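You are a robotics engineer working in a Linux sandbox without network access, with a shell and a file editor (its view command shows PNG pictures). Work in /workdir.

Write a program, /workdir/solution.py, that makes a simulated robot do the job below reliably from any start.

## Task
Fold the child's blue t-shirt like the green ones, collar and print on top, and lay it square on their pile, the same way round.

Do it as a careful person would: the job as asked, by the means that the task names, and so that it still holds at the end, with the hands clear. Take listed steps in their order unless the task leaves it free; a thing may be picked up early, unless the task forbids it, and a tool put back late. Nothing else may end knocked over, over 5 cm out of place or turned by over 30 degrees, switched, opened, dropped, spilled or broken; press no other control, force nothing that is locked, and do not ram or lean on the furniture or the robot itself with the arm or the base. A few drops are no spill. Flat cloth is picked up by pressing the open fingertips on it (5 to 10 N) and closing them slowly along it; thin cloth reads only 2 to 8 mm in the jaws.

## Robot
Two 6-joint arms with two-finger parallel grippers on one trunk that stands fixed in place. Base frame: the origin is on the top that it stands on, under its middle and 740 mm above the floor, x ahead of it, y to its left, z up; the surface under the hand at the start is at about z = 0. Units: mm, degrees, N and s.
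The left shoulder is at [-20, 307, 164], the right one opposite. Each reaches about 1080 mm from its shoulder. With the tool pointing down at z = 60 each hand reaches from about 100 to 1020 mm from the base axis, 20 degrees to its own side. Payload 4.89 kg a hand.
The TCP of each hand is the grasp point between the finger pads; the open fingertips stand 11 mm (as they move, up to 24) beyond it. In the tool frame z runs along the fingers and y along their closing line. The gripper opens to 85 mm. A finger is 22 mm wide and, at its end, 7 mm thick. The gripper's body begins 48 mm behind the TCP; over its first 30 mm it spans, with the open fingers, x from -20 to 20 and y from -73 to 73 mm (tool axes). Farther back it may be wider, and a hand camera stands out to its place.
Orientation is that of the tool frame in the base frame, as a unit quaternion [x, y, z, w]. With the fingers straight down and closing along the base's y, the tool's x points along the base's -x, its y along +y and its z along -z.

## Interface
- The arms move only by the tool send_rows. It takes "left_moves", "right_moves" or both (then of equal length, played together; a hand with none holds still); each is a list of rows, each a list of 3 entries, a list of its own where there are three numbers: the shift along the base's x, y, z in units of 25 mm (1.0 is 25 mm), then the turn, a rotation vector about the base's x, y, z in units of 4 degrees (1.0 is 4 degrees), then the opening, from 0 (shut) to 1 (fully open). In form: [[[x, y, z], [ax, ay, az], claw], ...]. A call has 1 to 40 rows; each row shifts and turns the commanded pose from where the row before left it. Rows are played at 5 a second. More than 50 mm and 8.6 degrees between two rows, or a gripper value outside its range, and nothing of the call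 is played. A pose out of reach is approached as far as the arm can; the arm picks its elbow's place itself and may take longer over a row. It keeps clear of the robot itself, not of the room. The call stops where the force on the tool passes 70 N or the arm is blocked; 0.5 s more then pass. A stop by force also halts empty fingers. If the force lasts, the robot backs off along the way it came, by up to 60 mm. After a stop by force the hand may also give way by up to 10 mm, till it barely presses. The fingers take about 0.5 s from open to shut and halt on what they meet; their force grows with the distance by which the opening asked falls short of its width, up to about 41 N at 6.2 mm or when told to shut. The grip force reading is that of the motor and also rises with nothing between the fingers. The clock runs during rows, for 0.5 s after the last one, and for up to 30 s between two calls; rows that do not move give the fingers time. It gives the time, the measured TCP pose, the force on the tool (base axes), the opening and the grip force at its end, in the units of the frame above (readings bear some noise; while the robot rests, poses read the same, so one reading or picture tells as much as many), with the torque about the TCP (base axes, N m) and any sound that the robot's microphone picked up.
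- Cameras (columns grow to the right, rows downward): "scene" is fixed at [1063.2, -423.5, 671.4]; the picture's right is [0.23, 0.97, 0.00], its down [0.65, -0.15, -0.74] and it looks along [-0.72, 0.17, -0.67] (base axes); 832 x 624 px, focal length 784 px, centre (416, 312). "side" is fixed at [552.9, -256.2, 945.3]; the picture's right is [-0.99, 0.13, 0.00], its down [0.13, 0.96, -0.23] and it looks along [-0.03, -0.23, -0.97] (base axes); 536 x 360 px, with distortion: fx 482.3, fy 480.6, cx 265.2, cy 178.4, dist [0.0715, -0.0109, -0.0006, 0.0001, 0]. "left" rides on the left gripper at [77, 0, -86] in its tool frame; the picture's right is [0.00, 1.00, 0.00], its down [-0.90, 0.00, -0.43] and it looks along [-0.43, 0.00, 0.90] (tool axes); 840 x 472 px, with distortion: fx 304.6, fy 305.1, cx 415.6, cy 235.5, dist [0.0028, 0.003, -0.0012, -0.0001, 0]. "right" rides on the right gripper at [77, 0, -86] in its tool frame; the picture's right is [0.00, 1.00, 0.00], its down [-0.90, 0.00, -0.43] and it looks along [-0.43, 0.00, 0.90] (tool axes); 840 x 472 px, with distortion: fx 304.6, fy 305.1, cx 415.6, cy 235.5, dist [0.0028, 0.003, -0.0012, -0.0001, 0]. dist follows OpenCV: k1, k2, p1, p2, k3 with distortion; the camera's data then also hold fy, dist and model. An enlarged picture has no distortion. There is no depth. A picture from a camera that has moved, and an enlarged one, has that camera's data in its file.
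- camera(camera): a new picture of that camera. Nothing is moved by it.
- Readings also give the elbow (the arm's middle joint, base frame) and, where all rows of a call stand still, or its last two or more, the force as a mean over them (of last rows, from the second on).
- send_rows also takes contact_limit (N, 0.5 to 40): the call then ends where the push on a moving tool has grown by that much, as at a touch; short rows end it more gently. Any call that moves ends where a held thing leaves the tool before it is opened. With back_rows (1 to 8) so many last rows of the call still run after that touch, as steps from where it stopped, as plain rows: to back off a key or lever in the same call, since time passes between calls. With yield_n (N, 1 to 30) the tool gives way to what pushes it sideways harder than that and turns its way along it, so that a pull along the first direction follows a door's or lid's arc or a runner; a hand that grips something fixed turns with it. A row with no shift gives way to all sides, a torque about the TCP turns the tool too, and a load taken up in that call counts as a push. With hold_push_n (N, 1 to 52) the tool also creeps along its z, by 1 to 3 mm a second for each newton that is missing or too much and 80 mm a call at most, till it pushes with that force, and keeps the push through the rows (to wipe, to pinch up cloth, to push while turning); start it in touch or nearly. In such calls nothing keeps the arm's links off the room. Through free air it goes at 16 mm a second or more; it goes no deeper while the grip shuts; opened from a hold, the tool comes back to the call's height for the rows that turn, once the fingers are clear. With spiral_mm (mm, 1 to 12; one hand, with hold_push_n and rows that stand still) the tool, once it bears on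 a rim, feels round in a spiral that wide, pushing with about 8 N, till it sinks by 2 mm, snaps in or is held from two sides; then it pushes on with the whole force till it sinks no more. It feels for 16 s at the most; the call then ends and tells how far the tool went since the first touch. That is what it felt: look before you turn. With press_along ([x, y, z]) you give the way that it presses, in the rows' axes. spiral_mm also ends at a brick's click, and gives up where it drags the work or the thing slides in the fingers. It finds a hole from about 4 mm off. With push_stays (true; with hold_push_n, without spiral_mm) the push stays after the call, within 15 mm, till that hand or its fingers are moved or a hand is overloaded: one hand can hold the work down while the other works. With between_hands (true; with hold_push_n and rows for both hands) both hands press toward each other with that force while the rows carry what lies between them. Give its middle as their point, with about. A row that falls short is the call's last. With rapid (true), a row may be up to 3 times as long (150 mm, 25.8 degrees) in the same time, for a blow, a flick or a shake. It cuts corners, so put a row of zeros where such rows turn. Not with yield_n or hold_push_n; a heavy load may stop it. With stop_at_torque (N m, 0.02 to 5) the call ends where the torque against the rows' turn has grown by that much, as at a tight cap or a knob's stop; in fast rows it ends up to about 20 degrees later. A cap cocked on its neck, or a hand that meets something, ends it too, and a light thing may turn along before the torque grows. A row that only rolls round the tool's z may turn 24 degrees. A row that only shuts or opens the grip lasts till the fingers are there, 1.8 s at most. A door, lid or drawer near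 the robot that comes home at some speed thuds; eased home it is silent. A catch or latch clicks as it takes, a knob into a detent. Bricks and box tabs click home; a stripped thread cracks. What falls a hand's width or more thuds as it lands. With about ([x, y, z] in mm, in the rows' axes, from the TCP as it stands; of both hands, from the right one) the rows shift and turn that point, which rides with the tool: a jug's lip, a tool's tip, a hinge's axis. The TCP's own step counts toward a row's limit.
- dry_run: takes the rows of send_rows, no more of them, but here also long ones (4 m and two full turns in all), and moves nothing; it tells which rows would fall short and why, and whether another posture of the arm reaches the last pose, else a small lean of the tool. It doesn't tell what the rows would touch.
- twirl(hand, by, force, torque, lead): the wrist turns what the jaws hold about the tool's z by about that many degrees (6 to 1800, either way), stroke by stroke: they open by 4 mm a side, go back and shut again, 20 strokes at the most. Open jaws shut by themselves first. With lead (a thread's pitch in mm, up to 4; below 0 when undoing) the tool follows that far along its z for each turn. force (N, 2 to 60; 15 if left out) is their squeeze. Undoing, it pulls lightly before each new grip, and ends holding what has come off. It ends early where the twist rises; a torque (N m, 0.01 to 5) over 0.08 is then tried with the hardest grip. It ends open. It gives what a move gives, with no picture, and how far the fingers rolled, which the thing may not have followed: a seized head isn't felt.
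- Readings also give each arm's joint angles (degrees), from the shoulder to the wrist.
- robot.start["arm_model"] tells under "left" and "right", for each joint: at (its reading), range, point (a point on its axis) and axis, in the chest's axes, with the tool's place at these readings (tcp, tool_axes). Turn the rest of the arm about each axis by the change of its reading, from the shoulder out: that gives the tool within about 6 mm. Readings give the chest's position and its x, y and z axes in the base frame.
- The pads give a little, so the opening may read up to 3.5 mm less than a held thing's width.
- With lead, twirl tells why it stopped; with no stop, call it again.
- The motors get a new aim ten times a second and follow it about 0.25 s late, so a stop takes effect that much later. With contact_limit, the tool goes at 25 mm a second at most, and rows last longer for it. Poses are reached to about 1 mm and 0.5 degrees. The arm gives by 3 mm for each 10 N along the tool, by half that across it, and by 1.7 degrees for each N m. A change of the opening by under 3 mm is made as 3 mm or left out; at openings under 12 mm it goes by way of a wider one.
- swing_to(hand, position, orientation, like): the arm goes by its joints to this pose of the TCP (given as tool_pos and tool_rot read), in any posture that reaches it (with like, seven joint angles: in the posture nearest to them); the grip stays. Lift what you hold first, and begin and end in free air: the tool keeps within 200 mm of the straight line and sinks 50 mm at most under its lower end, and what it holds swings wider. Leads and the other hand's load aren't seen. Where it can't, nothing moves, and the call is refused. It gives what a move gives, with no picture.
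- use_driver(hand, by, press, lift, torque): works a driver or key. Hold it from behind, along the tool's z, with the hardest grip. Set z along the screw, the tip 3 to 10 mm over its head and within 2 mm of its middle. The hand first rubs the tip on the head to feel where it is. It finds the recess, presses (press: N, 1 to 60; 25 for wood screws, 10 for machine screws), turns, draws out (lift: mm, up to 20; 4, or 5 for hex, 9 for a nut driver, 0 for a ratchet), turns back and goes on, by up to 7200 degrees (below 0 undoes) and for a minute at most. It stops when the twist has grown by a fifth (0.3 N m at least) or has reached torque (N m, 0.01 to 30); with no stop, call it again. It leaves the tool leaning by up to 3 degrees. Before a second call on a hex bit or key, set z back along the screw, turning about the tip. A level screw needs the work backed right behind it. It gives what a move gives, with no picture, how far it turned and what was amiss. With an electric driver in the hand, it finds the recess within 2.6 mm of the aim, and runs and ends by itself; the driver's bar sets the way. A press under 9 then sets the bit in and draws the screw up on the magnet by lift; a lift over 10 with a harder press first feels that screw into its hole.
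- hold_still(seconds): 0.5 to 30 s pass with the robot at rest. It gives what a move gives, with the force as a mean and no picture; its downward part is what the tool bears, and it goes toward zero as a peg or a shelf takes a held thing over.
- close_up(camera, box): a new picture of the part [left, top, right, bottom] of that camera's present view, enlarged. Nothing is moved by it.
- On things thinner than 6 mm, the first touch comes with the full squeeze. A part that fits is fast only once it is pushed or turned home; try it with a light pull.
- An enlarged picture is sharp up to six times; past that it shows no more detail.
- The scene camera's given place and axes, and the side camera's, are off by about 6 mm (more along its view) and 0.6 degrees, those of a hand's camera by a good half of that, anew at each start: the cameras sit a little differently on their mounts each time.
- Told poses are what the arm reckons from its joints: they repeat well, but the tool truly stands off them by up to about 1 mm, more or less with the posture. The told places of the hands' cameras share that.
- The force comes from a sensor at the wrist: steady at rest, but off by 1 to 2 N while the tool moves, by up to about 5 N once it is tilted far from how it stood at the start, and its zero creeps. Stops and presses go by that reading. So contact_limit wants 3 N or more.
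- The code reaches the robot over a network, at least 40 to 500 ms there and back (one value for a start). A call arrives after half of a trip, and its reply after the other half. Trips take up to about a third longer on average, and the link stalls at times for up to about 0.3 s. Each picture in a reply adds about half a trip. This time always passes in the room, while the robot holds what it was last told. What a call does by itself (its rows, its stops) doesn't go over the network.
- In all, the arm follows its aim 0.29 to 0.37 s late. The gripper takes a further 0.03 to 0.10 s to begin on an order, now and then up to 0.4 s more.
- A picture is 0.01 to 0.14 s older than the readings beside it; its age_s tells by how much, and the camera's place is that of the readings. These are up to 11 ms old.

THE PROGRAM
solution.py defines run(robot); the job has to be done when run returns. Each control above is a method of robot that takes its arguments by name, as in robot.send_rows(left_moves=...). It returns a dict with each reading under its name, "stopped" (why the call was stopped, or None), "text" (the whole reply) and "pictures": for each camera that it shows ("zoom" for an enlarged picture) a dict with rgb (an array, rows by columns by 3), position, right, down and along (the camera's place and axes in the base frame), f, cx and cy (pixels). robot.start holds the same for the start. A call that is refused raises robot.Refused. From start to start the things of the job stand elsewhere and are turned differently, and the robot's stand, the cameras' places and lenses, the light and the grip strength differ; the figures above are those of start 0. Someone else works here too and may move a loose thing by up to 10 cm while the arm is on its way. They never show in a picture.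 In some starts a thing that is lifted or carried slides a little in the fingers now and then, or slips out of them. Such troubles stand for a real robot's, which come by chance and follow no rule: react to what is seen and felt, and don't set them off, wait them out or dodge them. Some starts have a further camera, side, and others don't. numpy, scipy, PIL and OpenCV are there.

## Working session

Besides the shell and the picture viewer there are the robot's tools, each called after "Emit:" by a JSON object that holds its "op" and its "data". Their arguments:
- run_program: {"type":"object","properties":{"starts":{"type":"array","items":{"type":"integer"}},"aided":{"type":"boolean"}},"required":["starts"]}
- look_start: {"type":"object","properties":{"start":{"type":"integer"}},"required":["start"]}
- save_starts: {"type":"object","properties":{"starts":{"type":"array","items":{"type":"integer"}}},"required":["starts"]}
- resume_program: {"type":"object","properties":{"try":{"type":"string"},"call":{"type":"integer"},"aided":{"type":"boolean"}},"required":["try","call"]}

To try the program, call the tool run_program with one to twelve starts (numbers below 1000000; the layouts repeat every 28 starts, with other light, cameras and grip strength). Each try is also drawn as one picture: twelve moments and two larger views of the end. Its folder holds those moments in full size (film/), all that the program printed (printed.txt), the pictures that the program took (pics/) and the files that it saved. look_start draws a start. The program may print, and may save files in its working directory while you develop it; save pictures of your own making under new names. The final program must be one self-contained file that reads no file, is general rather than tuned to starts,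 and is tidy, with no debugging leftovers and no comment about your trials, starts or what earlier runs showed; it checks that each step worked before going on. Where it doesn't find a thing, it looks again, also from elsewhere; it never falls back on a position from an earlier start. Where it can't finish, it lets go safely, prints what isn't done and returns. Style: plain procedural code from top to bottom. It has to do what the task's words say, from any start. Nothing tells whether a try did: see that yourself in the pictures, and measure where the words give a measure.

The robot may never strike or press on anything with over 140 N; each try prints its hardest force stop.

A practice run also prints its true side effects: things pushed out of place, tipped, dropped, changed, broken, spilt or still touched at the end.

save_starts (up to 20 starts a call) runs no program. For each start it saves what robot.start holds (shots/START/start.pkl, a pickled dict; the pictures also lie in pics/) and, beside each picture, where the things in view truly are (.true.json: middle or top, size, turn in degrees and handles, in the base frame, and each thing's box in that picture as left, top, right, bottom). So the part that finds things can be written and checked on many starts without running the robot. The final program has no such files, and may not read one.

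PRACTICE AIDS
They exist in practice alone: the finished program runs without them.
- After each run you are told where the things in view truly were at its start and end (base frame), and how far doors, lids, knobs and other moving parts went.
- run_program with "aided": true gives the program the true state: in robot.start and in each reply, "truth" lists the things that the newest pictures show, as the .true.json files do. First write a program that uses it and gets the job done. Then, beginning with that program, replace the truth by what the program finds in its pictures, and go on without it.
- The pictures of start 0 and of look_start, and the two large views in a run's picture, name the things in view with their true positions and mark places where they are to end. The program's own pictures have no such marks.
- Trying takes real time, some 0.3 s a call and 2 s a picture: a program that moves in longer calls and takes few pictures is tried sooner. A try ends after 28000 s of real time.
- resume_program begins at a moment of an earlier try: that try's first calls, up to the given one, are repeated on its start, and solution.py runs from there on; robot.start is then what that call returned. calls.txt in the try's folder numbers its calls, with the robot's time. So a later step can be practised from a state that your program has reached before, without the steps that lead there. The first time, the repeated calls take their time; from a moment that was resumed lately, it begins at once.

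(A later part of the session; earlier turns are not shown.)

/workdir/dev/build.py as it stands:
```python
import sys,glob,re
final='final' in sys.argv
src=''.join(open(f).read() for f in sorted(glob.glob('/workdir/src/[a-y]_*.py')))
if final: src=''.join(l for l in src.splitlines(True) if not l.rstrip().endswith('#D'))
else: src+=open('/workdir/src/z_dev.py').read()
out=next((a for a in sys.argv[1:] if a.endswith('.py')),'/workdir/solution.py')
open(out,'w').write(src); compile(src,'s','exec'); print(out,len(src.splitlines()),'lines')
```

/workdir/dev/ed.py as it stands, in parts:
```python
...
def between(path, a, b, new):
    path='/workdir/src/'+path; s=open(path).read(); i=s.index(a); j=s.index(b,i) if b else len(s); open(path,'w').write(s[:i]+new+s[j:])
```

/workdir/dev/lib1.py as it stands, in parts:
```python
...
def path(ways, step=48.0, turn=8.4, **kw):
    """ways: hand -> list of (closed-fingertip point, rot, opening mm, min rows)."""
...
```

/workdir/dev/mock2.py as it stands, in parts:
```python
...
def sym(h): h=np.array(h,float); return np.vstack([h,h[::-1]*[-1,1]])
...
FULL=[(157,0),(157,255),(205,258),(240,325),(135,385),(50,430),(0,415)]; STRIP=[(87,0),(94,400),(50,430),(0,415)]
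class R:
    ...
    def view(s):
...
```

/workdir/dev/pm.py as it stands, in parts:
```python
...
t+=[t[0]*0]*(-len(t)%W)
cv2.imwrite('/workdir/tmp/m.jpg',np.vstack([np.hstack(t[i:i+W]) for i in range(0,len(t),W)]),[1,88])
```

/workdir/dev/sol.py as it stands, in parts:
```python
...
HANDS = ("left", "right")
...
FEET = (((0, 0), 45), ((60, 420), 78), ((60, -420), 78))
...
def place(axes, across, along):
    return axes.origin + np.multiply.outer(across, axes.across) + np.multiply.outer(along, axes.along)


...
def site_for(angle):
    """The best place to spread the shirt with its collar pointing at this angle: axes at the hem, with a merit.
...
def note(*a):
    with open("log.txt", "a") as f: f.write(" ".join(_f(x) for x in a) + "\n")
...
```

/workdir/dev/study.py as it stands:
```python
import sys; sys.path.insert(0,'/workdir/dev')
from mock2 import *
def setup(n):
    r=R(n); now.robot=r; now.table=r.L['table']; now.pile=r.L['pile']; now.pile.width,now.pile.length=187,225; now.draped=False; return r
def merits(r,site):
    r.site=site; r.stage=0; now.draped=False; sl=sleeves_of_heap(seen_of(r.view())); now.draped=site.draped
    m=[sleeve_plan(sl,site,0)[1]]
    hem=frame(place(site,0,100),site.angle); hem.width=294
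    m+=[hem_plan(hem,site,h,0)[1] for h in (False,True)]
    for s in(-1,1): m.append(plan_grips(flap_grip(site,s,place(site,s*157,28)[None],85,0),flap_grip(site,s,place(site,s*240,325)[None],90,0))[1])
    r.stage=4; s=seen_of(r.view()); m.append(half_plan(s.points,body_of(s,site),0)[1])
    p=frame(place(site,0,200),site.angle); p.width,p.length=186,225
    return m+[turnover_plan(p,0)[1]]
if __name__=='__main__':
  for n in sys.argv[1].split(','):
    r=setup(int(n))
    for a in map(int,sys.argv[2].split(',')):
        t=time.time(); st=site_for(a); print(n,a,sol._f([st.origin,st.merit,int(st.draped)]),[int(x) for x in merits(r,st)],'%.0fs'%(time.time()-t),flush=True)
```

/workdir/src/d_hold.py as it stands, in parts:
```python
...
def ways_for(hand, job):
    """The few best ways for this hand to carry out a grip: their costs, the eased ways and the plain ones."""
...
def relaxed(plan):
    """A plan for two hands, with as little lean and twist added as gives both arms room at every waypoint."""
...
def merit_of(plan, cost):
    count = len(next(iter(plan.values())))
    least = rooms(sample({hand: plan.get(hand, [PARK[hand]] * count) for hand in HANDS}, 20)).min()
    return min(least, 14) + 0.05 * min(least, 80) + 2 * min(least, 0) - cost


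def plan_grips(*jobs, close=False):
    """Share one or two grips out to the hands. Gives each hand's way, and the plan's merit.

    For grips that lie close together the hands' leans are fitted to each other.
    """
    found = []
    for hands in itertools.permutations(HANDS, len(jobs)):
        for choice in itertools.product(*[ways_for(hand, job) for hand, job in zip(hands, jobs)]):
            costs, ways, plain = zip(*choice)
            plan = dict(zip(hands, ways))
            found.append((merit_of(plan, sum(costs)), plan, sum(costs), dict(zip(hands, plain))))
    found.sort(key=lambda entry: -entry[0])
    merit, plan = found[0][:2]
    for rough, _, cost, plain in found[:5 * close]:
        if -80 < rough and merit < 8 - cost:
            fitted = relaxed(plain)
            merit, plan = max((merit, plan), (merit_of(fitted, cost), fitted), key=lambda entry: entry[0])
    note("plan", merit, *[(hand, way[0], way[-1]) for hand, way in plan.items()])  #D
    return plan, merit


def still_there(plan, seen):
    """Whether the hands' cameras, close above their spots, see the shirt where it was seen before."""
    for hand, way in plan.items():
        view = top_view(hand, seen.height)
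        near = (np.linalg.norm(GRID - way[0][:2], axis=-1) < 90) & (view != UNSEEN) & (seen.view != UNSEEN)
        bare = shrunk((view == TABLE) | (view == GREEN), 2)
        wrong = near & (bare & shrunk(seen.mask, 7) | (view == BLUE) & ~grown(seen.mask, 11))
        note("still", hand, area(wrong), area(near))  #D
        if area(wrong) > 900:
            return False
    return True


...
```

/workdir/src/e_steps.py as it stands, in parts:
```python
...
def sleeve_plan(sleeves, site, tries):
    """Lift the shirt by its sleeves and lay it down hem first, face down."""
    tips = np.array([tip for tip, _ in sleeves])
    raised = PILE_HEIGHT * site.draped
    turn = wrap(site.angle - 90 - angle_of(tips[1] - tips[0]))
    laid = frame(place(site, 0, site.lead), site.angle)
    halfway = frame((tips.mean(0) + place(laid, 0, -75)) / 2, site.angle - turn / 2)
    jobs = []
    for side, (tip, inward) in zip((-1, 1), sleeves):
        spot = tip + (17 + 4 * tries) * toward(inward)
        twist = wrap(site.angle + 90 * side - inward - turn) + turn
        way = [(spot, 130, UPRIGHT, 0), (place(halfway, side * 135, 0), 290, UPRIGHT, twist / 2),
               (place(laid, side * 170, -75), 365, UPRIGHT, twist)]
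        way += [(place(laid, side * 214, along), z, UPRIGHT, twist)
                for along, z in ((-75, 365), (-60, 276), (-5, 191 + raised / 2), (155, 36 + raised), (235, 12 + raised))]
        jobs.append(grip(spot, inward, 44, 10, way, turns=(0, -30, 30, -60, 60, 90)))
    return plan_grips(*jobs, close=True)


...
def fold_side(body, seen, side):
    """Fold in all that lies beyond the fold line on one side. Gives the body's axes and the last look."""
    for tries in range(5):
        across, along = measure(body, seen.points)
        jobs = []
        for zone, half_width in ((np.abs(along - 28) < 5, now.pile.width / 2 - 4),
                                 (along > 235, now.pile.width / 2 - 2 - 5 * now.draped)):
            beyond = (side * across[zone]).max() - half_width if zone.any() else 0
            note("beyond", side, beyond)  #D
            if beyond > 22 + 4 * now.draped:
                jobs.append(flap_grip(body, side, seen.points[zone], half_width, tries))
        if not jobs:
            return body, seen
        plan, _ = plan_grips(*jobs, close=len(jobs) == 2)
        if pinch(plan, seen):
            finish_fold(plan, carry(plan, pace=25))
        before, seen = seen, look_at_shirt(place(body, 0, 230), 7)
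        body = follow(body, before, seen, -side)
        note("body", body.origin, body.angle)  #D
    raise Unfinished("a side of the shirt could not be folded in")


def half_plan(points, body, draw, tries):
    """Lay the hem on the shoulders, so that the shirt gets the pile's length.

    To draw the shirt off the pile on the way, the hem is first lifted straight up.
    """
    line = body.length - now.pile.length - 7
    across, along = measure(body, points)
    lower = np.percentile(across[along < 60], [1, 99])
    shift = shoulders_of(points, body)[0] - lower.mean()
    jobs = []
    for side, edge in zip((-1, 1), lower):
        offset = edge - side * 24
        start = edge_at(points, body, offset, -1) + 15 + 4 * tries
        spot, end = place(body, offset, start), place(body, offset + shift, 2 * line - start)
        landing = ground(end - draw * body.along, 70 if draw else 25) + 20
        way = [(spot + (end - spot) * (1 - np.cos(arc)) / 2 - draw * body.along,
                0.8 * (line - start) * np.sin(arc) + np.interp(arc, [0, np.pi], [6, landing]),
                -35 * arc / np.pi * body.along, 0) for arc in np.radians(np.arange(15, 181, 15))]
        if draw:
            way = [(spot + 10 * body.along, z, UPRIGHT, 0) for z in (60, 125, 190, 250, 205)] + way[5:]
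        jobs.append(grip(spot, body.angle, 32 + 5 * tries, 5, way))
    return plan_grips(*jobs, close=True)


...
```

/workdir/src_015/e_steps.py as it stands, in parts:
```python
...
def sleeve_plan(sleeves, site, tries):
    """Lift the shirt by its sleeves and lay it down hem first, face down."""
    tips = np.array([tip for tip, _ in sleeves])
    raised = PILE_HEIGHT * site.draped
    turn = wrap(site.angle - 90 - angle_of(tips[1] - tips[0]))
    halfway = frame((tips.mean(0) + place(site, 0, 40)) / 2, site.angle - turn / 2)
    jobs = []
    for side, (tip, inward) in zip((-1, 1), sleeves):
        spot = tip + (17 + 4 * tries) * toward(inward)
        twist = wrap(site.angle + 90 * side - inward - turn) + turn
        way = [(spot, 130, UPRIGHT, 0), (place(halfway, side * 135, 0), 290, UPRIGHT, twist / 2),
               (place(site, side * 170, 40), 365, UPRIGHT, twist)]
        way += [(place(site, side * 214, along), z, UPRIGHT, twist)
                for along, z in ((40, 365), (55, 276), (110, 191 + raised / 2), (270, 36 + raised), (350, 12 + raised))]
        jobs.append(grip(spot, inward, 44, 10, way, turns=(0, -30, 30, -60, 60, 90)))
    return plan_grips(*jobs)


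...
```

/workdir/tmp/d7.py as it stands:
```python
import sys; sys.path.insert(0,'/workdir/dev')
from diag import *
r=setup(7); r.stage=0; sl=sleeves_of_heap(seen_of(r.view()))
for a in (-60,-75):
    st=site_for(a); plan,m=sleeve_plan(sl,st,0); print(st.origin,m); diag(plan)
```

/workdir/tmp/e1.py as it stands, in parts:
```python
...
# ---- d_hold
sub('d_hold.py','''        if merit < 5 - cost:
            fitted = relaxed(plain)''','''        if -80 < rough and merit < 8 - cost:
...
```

```bash
cd /workdir && export OMP_NUM_THREADS=1 OPENBLAS_NUM_THREADS=1; (python dev/mock2.py $(seq 0 2 27) > tmp/o1.txt 2>&1 & python dev/mock2.py $(seq 1 2 27) > tmp/o2.txt 2>&1; wait); sort -n tmp/o1.txt tmp/o2.txt | cut -c1-220
```

```text
0 st 7 site ((272 199) -60 0 175) T174 cpu22 pics28 op [0, 46, 57, 28, 17, -54, 99, 99] tr [6, 0, 57, 63, 17, -53, 25, 99] plans [16, 16, 15, 14, -168, 18] short [87]
1 st 6 site ((272 199) -60 0 175) T145 cpu24 pics26 op [0, 46, 56, 28, 17, -39, 99, 99] tr [47, 0, 57, 63, 17, 18, -20, 99] plans [14, 16, 16, 15, 14, -122] short [3]
2 st 6 site ((217 -139) 60 0 175) T149 cpu19 pics26 op [12, 11, 14, 49, 5, -74, 99, 99] tr [25, 47, 22, 99, 12, -21, -38, 99] plans [12, 13, 7, 16, 12, -229] short [0]
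3 st 6 site ((140 -15) 0.0 0 175) T142 cpu28 pics26 op [10, 20, 77, 48, 31, -4, 99, 99] tr [4, 44, 68, 51, 31, 31, 10, 99] plans [-15, 15, 17, 16, 15, -13] short [0]
4 st 7 site ((272 199) -60 0 175) T161 cpu21 pics28 op [0, 46, 56, 28, 17, -38, 99, 99] tr [21, 0, 57, 63, 17, 18, 6, 99] plans [16, 16, 15, 14, -118, 18] short [27]
5 st 6 site ((100 35) 0.0 1 175) T138 cpu18 pics28 op [44, 14, 13, 47, 14, 30, 99, 99] tr [45, 77, 52, 30, 35, 31, 37, 99] plans [15, 14, 13, 16, 14, 15] short [0]
6 st 6 site ((100 -20) 0.0 1 175) T142 cpu17 pics28 op [20, 14, 43, 18, 17, 36, 99, 99] tr [45, 71, 52, 18, 33, 33, 38, 99] plans [10, 14, 16, 14, 14, 15] short [0]
7 st 7 site ((272 199) -60 0 175) T160 cpu55 pics28 op [0, 46, 56, 28, 17, 17, 99, 99] tr [-1, 0, 57, 63, 17, 14, 27, 99] plans [16, 16, 15, 14, 12, 18] short [72]
8 st 6 site ((140 -15) 0.0 0 175) T145 cpu26 pics26 op [6, 20, 77, 48, 31, -51, 99, 99] tr [-7, 44, 68, 51, 31, 31, 12, 99] plans [9, 15, 17, 16, 15, -158] short [0]
9 st 6 site ((100 -25) 0.0 1 175) T139 cpu19 pics28 op [45, 11, 43, 13, 15, 37, 99, 99] tr [17, 73, 33, 61, 31, 32, 17, 99] plans [10, 14, 16, 13, 14, 15] short [0]
10 st 7 site ((140 -15) 0.0 0 175) T160 cpu18 pics28 op [8, 20, 77, 48, 31, -27, 99, 99] tr [-2, 44, 68, 51, 31, 31, 12, 99] plans [15, 17, 16, 15, -85, 18] short [24]
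11 st 6 site ((140 -15) 0.0 0 175) T145 cpu18 pics26 op [14, 20, 77, 48, 31, -37, 99, 99] tr [9, 44, 68, 51, 31, -21, 21, 99] plans [9, 15, 17, 16, 15, -115] short [0]
12 st 6 site ((100 0.0) 0.0 1 175) T140 cpu18 pics28 op [45, 23, 36, 37, 28, 37, 99, 99] tr [48, 62, 36, 37, 33, 33, 37, 99] plans [13, 15, 15, 15, 15, 15] short [0]
13 st 7 site ((140 -15) 0.0 0 175) T159 cpu27 pics28 op [15, 20, 77, 48, 31, 0, 99, 99] tr [9, 44, 68, 51, 31, 31, 27, 99] plans [15, 17, 16, 15, -4, 18] short [39]
14 st 7 site ((272 194) -60 0 175) T166 cpu21 pics29 op [0, 43, 61, 25, 17, -34, 99, 99] tr [-1, 0, 62, 66, 17, 10, 11, 99] plans [16, 17, 15, 14, -108, 18] short [168]
15 st 6 site ((207 -239) 60 1 115) T147 cpu21 pics28 op [5, 17, 21, 13, 8, 17, 99, 99] tr [73, 42, 51, 40, 8, 17, 24, 99] plans [7, 14, 15, 14, 11, 14] short [0]
16 st 6 site ((319 -292) 75 0 175) T140 cpu20 pics26 op [1, 20, 15, 23, -63, 7, 99, 99] tr [24, 64, 32, 98, -63, -28, 7, 99] plans [12, 14, 13, 15, -192, 14] short [0]
17 st 6 site ((272 199) -60 0 175) T144 cpu25 pics26 op [0, 46, 56, 28, 17, 17, 99, 99] tr [20, 0, 57, 63, 17, 17, 26, 99] plans [14, 16, 16, 15, 14, 10] short [0]
18 st 6 site ((100 0.0) 0.0 1 175) T142 cpu19 pics28 op [20, 23, 36, 37, 28, 7, 99, 99] tr [19, 62, 36, 37, 33, 33, 19, 99] plans [14, 15, 15, 15, 15, 8] short [0]
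19 st 6 site ((140 -15) 0.0 0 175) T143 cpu19 pics26 op [15, 20, 77, 48, 31, -30, 99, 99] tr [0, 44, 68, 51, 31, 31, 27, 99] plans [14, 15, 17, 16, 15, -96] short [0]
20 st 6 site ((100 0.0) 0.0 1 175) T142 cpu18 pics28 op [27, 23, 36, 37, 28, 17, 99, 99] tr [23, 62, 36, 37, 33, 33, 23, 99] plans [10, 15, 15, 15, 15, 14] short [0]
21 st 6 site ((100 -25) 0.0 1 160) T137 cpu18 pics28 op [19, 11, 43, 13, 15, 37, 99, 99] tr [67, 73, 27, 61, 31, 31, 38, 99] plans [9, 14, 16, 13, 14, 15] short [0]
22 st 6 site ((100 0.0) 0.0 1 175) T141 cpu18 pics28 op [32, 23, 36, 37, 28, 21, 99, 99] tr [16, 62, 36, 37, 33, 33, 16, 99] plans [10, 15, 15, 15, 15, 15] short [0]
23 st 6 site ((95 -50) 0.0 1 175) T142 cpu21 pics28 op [13, 11, 42, 21, 13, 18, 99, 99] tr [48, 85, 30, 35, 28, 29, 30, 99] plans [6, 14, 16, 12, 9, 14] short [0]
24 st 6 site ((140 -15) 0.0 0 175) T143 cpu20 pics26 op [12, 20, 77, 48, 31, -37, 99, 99] tr [3, 44, 68, 51, 31, 31, 2, 99] plans [8, 15, 17, 16, 15, -116] short [0]
25 st 6 site ((100 -55) 0.0 1 175) T142 cpu18 pics28 op [13, 12, 48, 19, 7, 25, 99, 99] tr [28, 85, 29, 32, 31, 31, 35, 99] plans [7, 14, 16, 12, 8, 15] short [0]
26 st 6 site ((272 199) -60 0 175) T144 cpu23 pics26 op [0, 46, 56, 28, 17, -29, 99, 99] tr [23, 0, 57, 63, 17, 16, 20, 99] plans [14, 16, 16, 15, 14, -90] short [0]
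27 st 6 site ((100 -15) 0.0 1 175) T141 cpu18 pics28 op [59, 12, 45, 20, 19, 37, 99, 99] tr [44, 69, 52, 20, 31, 31, 38, 99] plans [15, 14, 16, 15, 15, 15] short [0]
```

```bash
cd /workdir && export OMP_NUM_THREADS=1 OPENBLAS_NUM_THREADS=1; cat > tmp/e2.py <<'E'
import sys; sys.path.insert(0,'/workdir/dev')
from ed import *
between('d_hold.py','def plan_grips(','def still_there(','''def plan_grips(*jobs, fittings=2):
    """Share one or two grips out to the hands. Gives each hand's way, and the plan's merit.

    Where two arms are short of room, their leans are fitted to each other in so many of the best plans.
    """
    found = []
    for hands in itertools.permutations(HANDS, len(jobs)):
        for choice in itertools.product(*[ways_for(hand, job) for hand, job in zip(hands, jobs)]):
            costs, ways, plain = zip(*choice)
            plan = dict(zip(hands, ways))
            found.append((merit_of(plan, sum(costs)), plan, sum(costs), dict(zip(hands, plain))))
    found.sort(key=lambda entry: -entry[0])
    merit, plan = found[0][:2]
    for _, _, cost, plain in found[:fittings * (len(jobs) - 1)]:
        if merit < 10 - cost:
            fitted = relaxed(plain)
            leans = np.linalg.norm([fitted[hand][[0, -1], 4:6] - plain[hand][[0, -1], 4:6] for hand in HANDS], axis=-1)
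            merit, plan = max((merit, plan), (merit_of(fitted, max(cost, 0.1 * leans.sum())), fitted),
                              key=lambda entry: entry[0])
    note("plan", merit, *[(hand, way[0], way[-1]) for hand, way in plan.items()])  #D
    return plan, merit


''')
p='/workdir/src/e_steps.py'; s=open(p).read()
s=s.replace("plan_grips(*jobs, close=len(jobs) == 2)","plan_grips(*jobs)")
a,b=s.split("def half_plan"); a=a.replace(", close=True",""); b=b.replace("close=True","fittings=5")
open(p,'w').write(a+"def half_plan"+b)
E
python tmp/e2.py; python dev/build.py /workdir/dev/sol.py; (python dev/op1s.py 1,3,7,8 > tmp/o1.txt & python dev/op1s.py 0,14,17,15,16 > tmp/o2.txt; wait); cat tmp/o1.txt tmp/o2.txt | cut -c1-220; python tmp/d7.py
```

```text
/workdir/dev/sol.py 1197 lines
1 -75:69+12 -60:74+14 -45:73+7 -30:72+7 -15:80+7 0:83+8 15:79+3 30:73+1 45:69+0 60:64+10 75:59+14
3 -75:67-6 -60:72-6 -45:73-6 -30:55-6 -15:81-6 0:86-6 15:82-6 30:76-6 45:71-7 60:67-15 75:62-15
7 -75:65-36 -60:71+11 -45:74-36 -30:79-36 -15:84-36 0:87-36 15:83-36 30:77-36 45:73-38 60:68-39 75:63-97
8 -75:67+13 -60:73+14 -45:74+7 -30:73+7 -15:82+7 0:85+7 15:81+3 30:75+1 45:71+1 60:66+0 75:61+9
0 -75:66+11 -60:72+13 -45:74+7 -30:79-177 -15:84-177 0:87-177 15:83-177 30:77-177 45:73-177 60:68+4 75:63+12
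14 -75:67+11 -60:73+11 -45:75+6 -30:78-144 -15:82-144 0:86-144 15:81-144 30:75-144 45:71-144 60:66-144 75:61-144
17 -75:66+12 -60:72+14 -45:74+9 -30:75+12 -15:83-36 0:87-36 15:82-39 30:76-42 45:72+9 60:67+10 75:62+14
15 -75:3+14d -60:12+14d -45:-22+15d -30:-5+15d -15:9+14d 0:23+15d 15:5+15d 30:-29+15d 45:31+10d 60:36+14d 75:18+7d
16 -75:54+10 -60:60+11 -45:65+12 -30:68+10 -15:69+7 0:69+12 15:67+6 30:71+6 45:73+6 60:70+6 75:68+12
[272.5        198.51596989] 11.618545149528034
 0 l (537 -403 10 -44 11 -11)           sl  22 self 250 mast 107 roll   7 | r (770 -409 10 -147 -1 -1)           sl  67 self 251 mast 203 roll 137 | both 75
 1 l (537 -403 70 -42 12 -11)           sl  18 self 249 mast 108 roll  10 | r (770 -409 70 -147 -1 -2)           sl  66 self 250 mast 203 roll 137 | both 63
 2 l (537 -403 130 -40 13 -13)          sl  17 self 249 mast 111 roll  12 | r (770 -409 130 -147 1 -3)           sl  65 self 249 mast 202 roll 138 | both 60
 3 l (507 -367 157 -40 10 -9)           sl  31 self 248 mast 114 roll  11 | r (744 -361 157 -139 1 -3)           sl  74 self 249 mast 199 roll 133 | both 45
 4 l (477 -331 183 -43 7 -7)            sl  49 self 248 mast 116 roll   9 | r (719 -313 183 -131 1 -2)           sl  82 self 248 mast 197 roll 129 | both 40
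 5 l (446 -295 210 -45 4 -4)            sl  63 self 248 mast 115 roll   6 | r (694 -265 210 -123 1 -1)           sl  91 self 248 mast 195 roll 125 | both 36
 6 l (416 -259 237 -48 1 -2)            sl  77 self 248 mast 116 roll   3 | r (669 -217 237 -117 0 0)            sl  94 self 248 mast 194 roll 123 | both 33
 7 l (386 -222 263 -50 0 0)             sl  95 self 248 mast 122 roll   2 | r (643 -169 263 -110 0 0)            sl  99 self 248 mast 194 roll 121 | both 35
 8 l (356 -186 290 -52 0 0)             sl 118 self 248 mast 136 roll   0 | r (618 -121 290 -103 0 0)            sl 103 self 248 mast 196 roll 119 | both 45
 9 l (326 -151 302 -54 0 0)             sl 147 self 248 mast 158 roll   0 | r (593 -68 302 -96 0 0)              sl 107 self 248 mast 199 roll 117 | both 56
10 l (296 -115 315 -55 0 0)             sl 175 self 248 mast 186 roll  -1 | r (569 -15 315 -89 0 0)              sl 110 self 248 mast 200 roll 115 | both 69
11 l (266 -80 328 -56 0 0)              sl 199 self 248 mast 190 roll  -2 | r (544 38 328 -82 0 0)               sl 102 self 248 mast 190 roll 113 | both 73
12 l (236 -44 340 -57 0 0)              sl 221 self 248 mast 167 roll  -3 | r (519 91 340 -74 0 0)               sl  79 self 248 mast 177 roll 111 | both 76
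13 l (205 -9 352 -59 0 0)               sl 239 self 247 mast 151 roll  -4 | r (494 144 352 -67 1 1)              sl  57 self 248 mast 161 roll 108 | both 77
14 l (175 27 365 -61 0 0)               sl 248 self 246 mast 146 roll  -6 | r (470 197 365 -59 2 3)              sl  36 self 248 mast 145 roll 105 | both 78
15 l (137 5 365 -61 1 -1)               sl 251 self 246 mast 112 roll   0 | r (508 219 365 -58 3 5)              sl  18 self 248 mast 153 roll 102 | both 27
16 l (141 -2 320 -61 0 -2)              sl 260 self 239 mast 110 roll   0 | r (512 212 320 -57 3 4)              sl  39 self 248 mast 153 roll 101 | both 32
17 l (145 -8 276 -62 0 -3)              sl 264 self 229 mast 109 roll  -2 | r (515 206 276 -56 3 3)              sl  61 self 248 mast 153 roll 100 | both 34
18 l (158 -32 234 -62 -1 -4)            sl 285 self 221 mast 107 roll  -2 | r (529 182 234 -55 3 2)              sl  87 self 248 mast 161 roll  97 | both 28
19 l (172 -56 191 -61 0 -4)             sl 309 self 216 mast 105 roll  -1 | r (543 158 191 -55 3 1)              sl 111 self 248 mast 168 roll  94 | both 18
20 l (199 -102 139 -61 0 -4)            sl 336 self 223 mast 113 roll  -1 | r (569 112 139 -54 3 0)              sl 144 self 249 mast 179 roll  90 | both 18
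21 l (226 -148 88 -60 0 -4)             sl 311 self 234 mast 133 roll   0 | r (596 66 88 -56 2 0)                sl 166 self 250 mast 187 roll  87 | both 20
22 l (252 -194 36 -60 0 -3)             sl 269 self 246 mast 105 roll   0 | r (623 20 36 -58 1 0)                sl 171 self 251 mast 194 roll  85 | both 22
23 l (272 -229 24 -60 0 -1)             sl 226 self 251 mast  88 roll   0 | r (643 -15 24 -59 0 0)               sl 175 self 251 mast 198 roll  83 | both 30
24 l (292 -264 12 -60 0 0)              sl 183 self 251 mast  75 roll   0 | r (663 -50 12 -60 0 0)               sl 180 self 251 mast 199 roll  80 | both 30
room 15.037569657227337
[284.1775244  211.99256918] -36.56148978866899
 0 l (770 -409 10 -57 34 -51)           sl  -4 self 263 mast 141 roll  -8 | r (537 -403 10 136 2 -2)             sl  44 self 167 mast 207 roll-148 | both 81
 1 l (770 -409 70 -52 40 -50)           sl   3 self 265 mast 147 roll  -5 | r (537 -403 70 132 3 -2)             sl  51 self 179 mast 207 roll-145 | both 91
 2 l (770 -409 130 -49 41 -51)          sl   6 self 264 mast 154 roll  -2 | r (537 -403 130 129 3 -3)            sl  58 self 197 mast 207 roll-141 | both 89
 3 l (739 -354 162 -39 30 -35)          sl  37 self 257 mast 160 roll   2 | r (499 -356 162 125 1 -3)            sl  76 self 196 mast 201 roll-132 | both 87
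 4 l (708 -300 194 -32 21 -23)          sl  39 self 252 mast 164 roll   8 | r (461 -309 194 123 0 -3)            sl  93 self 201 mast 188 roll-124 | both 82
 5 l (677 -245 226 -25 14 -15)          sl  43 self 249 mast 170 roll  13 | r (423 -261 226 121 -1 -3)           sl 111 self 209 mast 194 roll-115 | both 79
 6 l (646 -191 258 -21 8 -10)           sl  46 self 248 mast 175 roll  15 | r (385 -214 258 119 -1 -2)           sl 130 self 218 mast 195 roll-105 | both 86
 7 l (615 -136 290 -17 5 -6)            sl  59 self 248 mast 181 roll  17 | r (347 -167 290 117 -1 -1)           sl 150 self 227 mast 199 roll -95 | both 96
 8 l (587 -77 305 -12 3 -3)             sl  88 self 248 mast 189 roll  20 | r (307 -120 305 116 -1 -1)           sl 171 self 233 mast 208 roll -85 | both 108
 9 l (559 -18 320 -6 1 -1)              sl 116 self 248 mast 197 roll  23 | r (266 -72 320 114 0 0)              sl 194 self 238 mast 212 roll -73 | both 125
10 l (531 41 335 1 0 0)                 sl 147 self 248 mast 198 roll  26 | r (226 -24 335 111 0 0)              sl 217 self 244 mast 172 roll -62 | both 137
11 l (502 100 350 8 0 0)                sl 179 self 248 mast 199 roll  29 | r (186 24 350 108 0 0)               sl 236 self 247 mast 134 roll -50 | both 145
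12 l (474 159 365 15 0 0)               sl 206 self 248 mast 196 roll  31 | r (146 71 365 105 0 0)               sl 200 self 248 mast  98 roll -40 | both 150
13 l (517 171 365 15 0 0)               sl 186 self 248 mast 195 roll  28 | r (103 60 365 105 0 0)               sl 211 self 248 mast  70 roll -36 | both 116
14 l (519 164 320 15 0 0)               sl 215 self 248 mast 195 roll  29 | r (105 53 320 105 0 0)               sl 250 self 246 mast  68 roll -36 | both 123
15 l (521 156 276 15 0 0)               sl 242 self 247 mast 196 roll  30 | r (107 46 276 105 0 0)               sl 267 self 239 mast  67 roll -37 | both 129
16 l (528 130 234 15 0 0)               sl 254 self 246 mast 197 roll  32 | r (114 19 234 105 0 0)               sl 262 self 222 mast  75 roll -39 | both 152
17 l (535 103 191 15 0 0)               sl 261 self 245 mast 198 roll  35 | r (121 -8 191 105 0 0)               sl 256 self 199 mast  83 roll -42 | both 175
18 l (549 52 139 15 0 0)                sl 250 self 247 mast 202 roll  39 | r (135 -59 139 105 0 0)              sl 208 self 154 mast 101 roll -48 | both 212
19 l (562 0 88 15 0 0)                  sl 229 self 250 mast 195 roll  42 | r (149 -111 88 105 -1 0)             sl 144 self 103 mast 118 roll -56 | both 242
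20 l (576 -51 36 15 0 0)                sl 199 self 251 mast 188 roll  46 | r (163 -162 36 107 -3 -2)            sl  81 self  51 mast 149 roll -68 | both 250
21 l (587 -90 24 15 0 1)                sl 167 self 250 mast 181 roll  49 | r (173 -201 24 109 -4 -4)            sl  61 self  34 mast 176 roll -77 | both 240
22 l (597 -129 12 16 0 0)               sl 134 self 250 mast 175 roll  51 | r (184 -239 12 111 -7 -5)            sl  43 self  18 mast 199 roll -89 | both 231
room -4.391745285902402
```

```bash
cd /workdir && export OMP_NUM_THREADS=1 OPENBLAS_NUM_THREADS=1; sed -i 's/max(cost, 0.1 \* leans.sum())/max(cost, leans.sum(0) @ [0.25, 0.1])/' src/d_hold.py; python dev/build.py /workdir/dev/sol.py; cat > dev/sitev.py <<'E'
import sys; sys.path.insert(0,'/workdir/dev')
from study import *
t=[]
for a in sys.argv[1:]:
    n,ang=map(int,a.split(':')); r=setup(n); st=site_for(ang); r.stage=0; im=img(r.view())
    P=lambda h:np.array([px(q) for q in place(st,*np.array(h,float).T)])
    cv2.polylines(im,[P(sym(FULL))],True,(0,0,255),1); L=st.lead
    cv2.polylines(im,[P(sym([(147,L),(155,L+190),(230,L+220),(230,L+255)]))],True,(255,0,255),1)
    cv2.polylines(im,[P(sym([(92,200-170*st.draped),(92,428-170*st.draped)]))],True,(0,255,255),1)
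    for f,rad in FEET: cv2.circle(im,px(f),rad//2,(0,0,0),-1)
    im=im[100:575,150:700].copy(); cv2.putText(im,'%s m%.0f lead%d'%(a,st.merit,L),(5,20),0,.7,(255,255,255),2); t.append(cv2.resize(im,None,fx=.85,fy=.85))
t+=[t[0]*0]*(-len(t)%4); cv2.imwrite('/workdir/tmp/m.jpg',np.vstack([np.hstack(t[i:i+4]) for i in range(0,len(t),4)]))
E
python dev/sitev.py 15:0 15:60 21:0 23:0 25:0 6:0 5:0 9:0 2:60 2:0 16:75 16:0 1:-60 3:0 7:-60 14:-60
```

```text
/workdir/dev/sol.py 1197 lines
```

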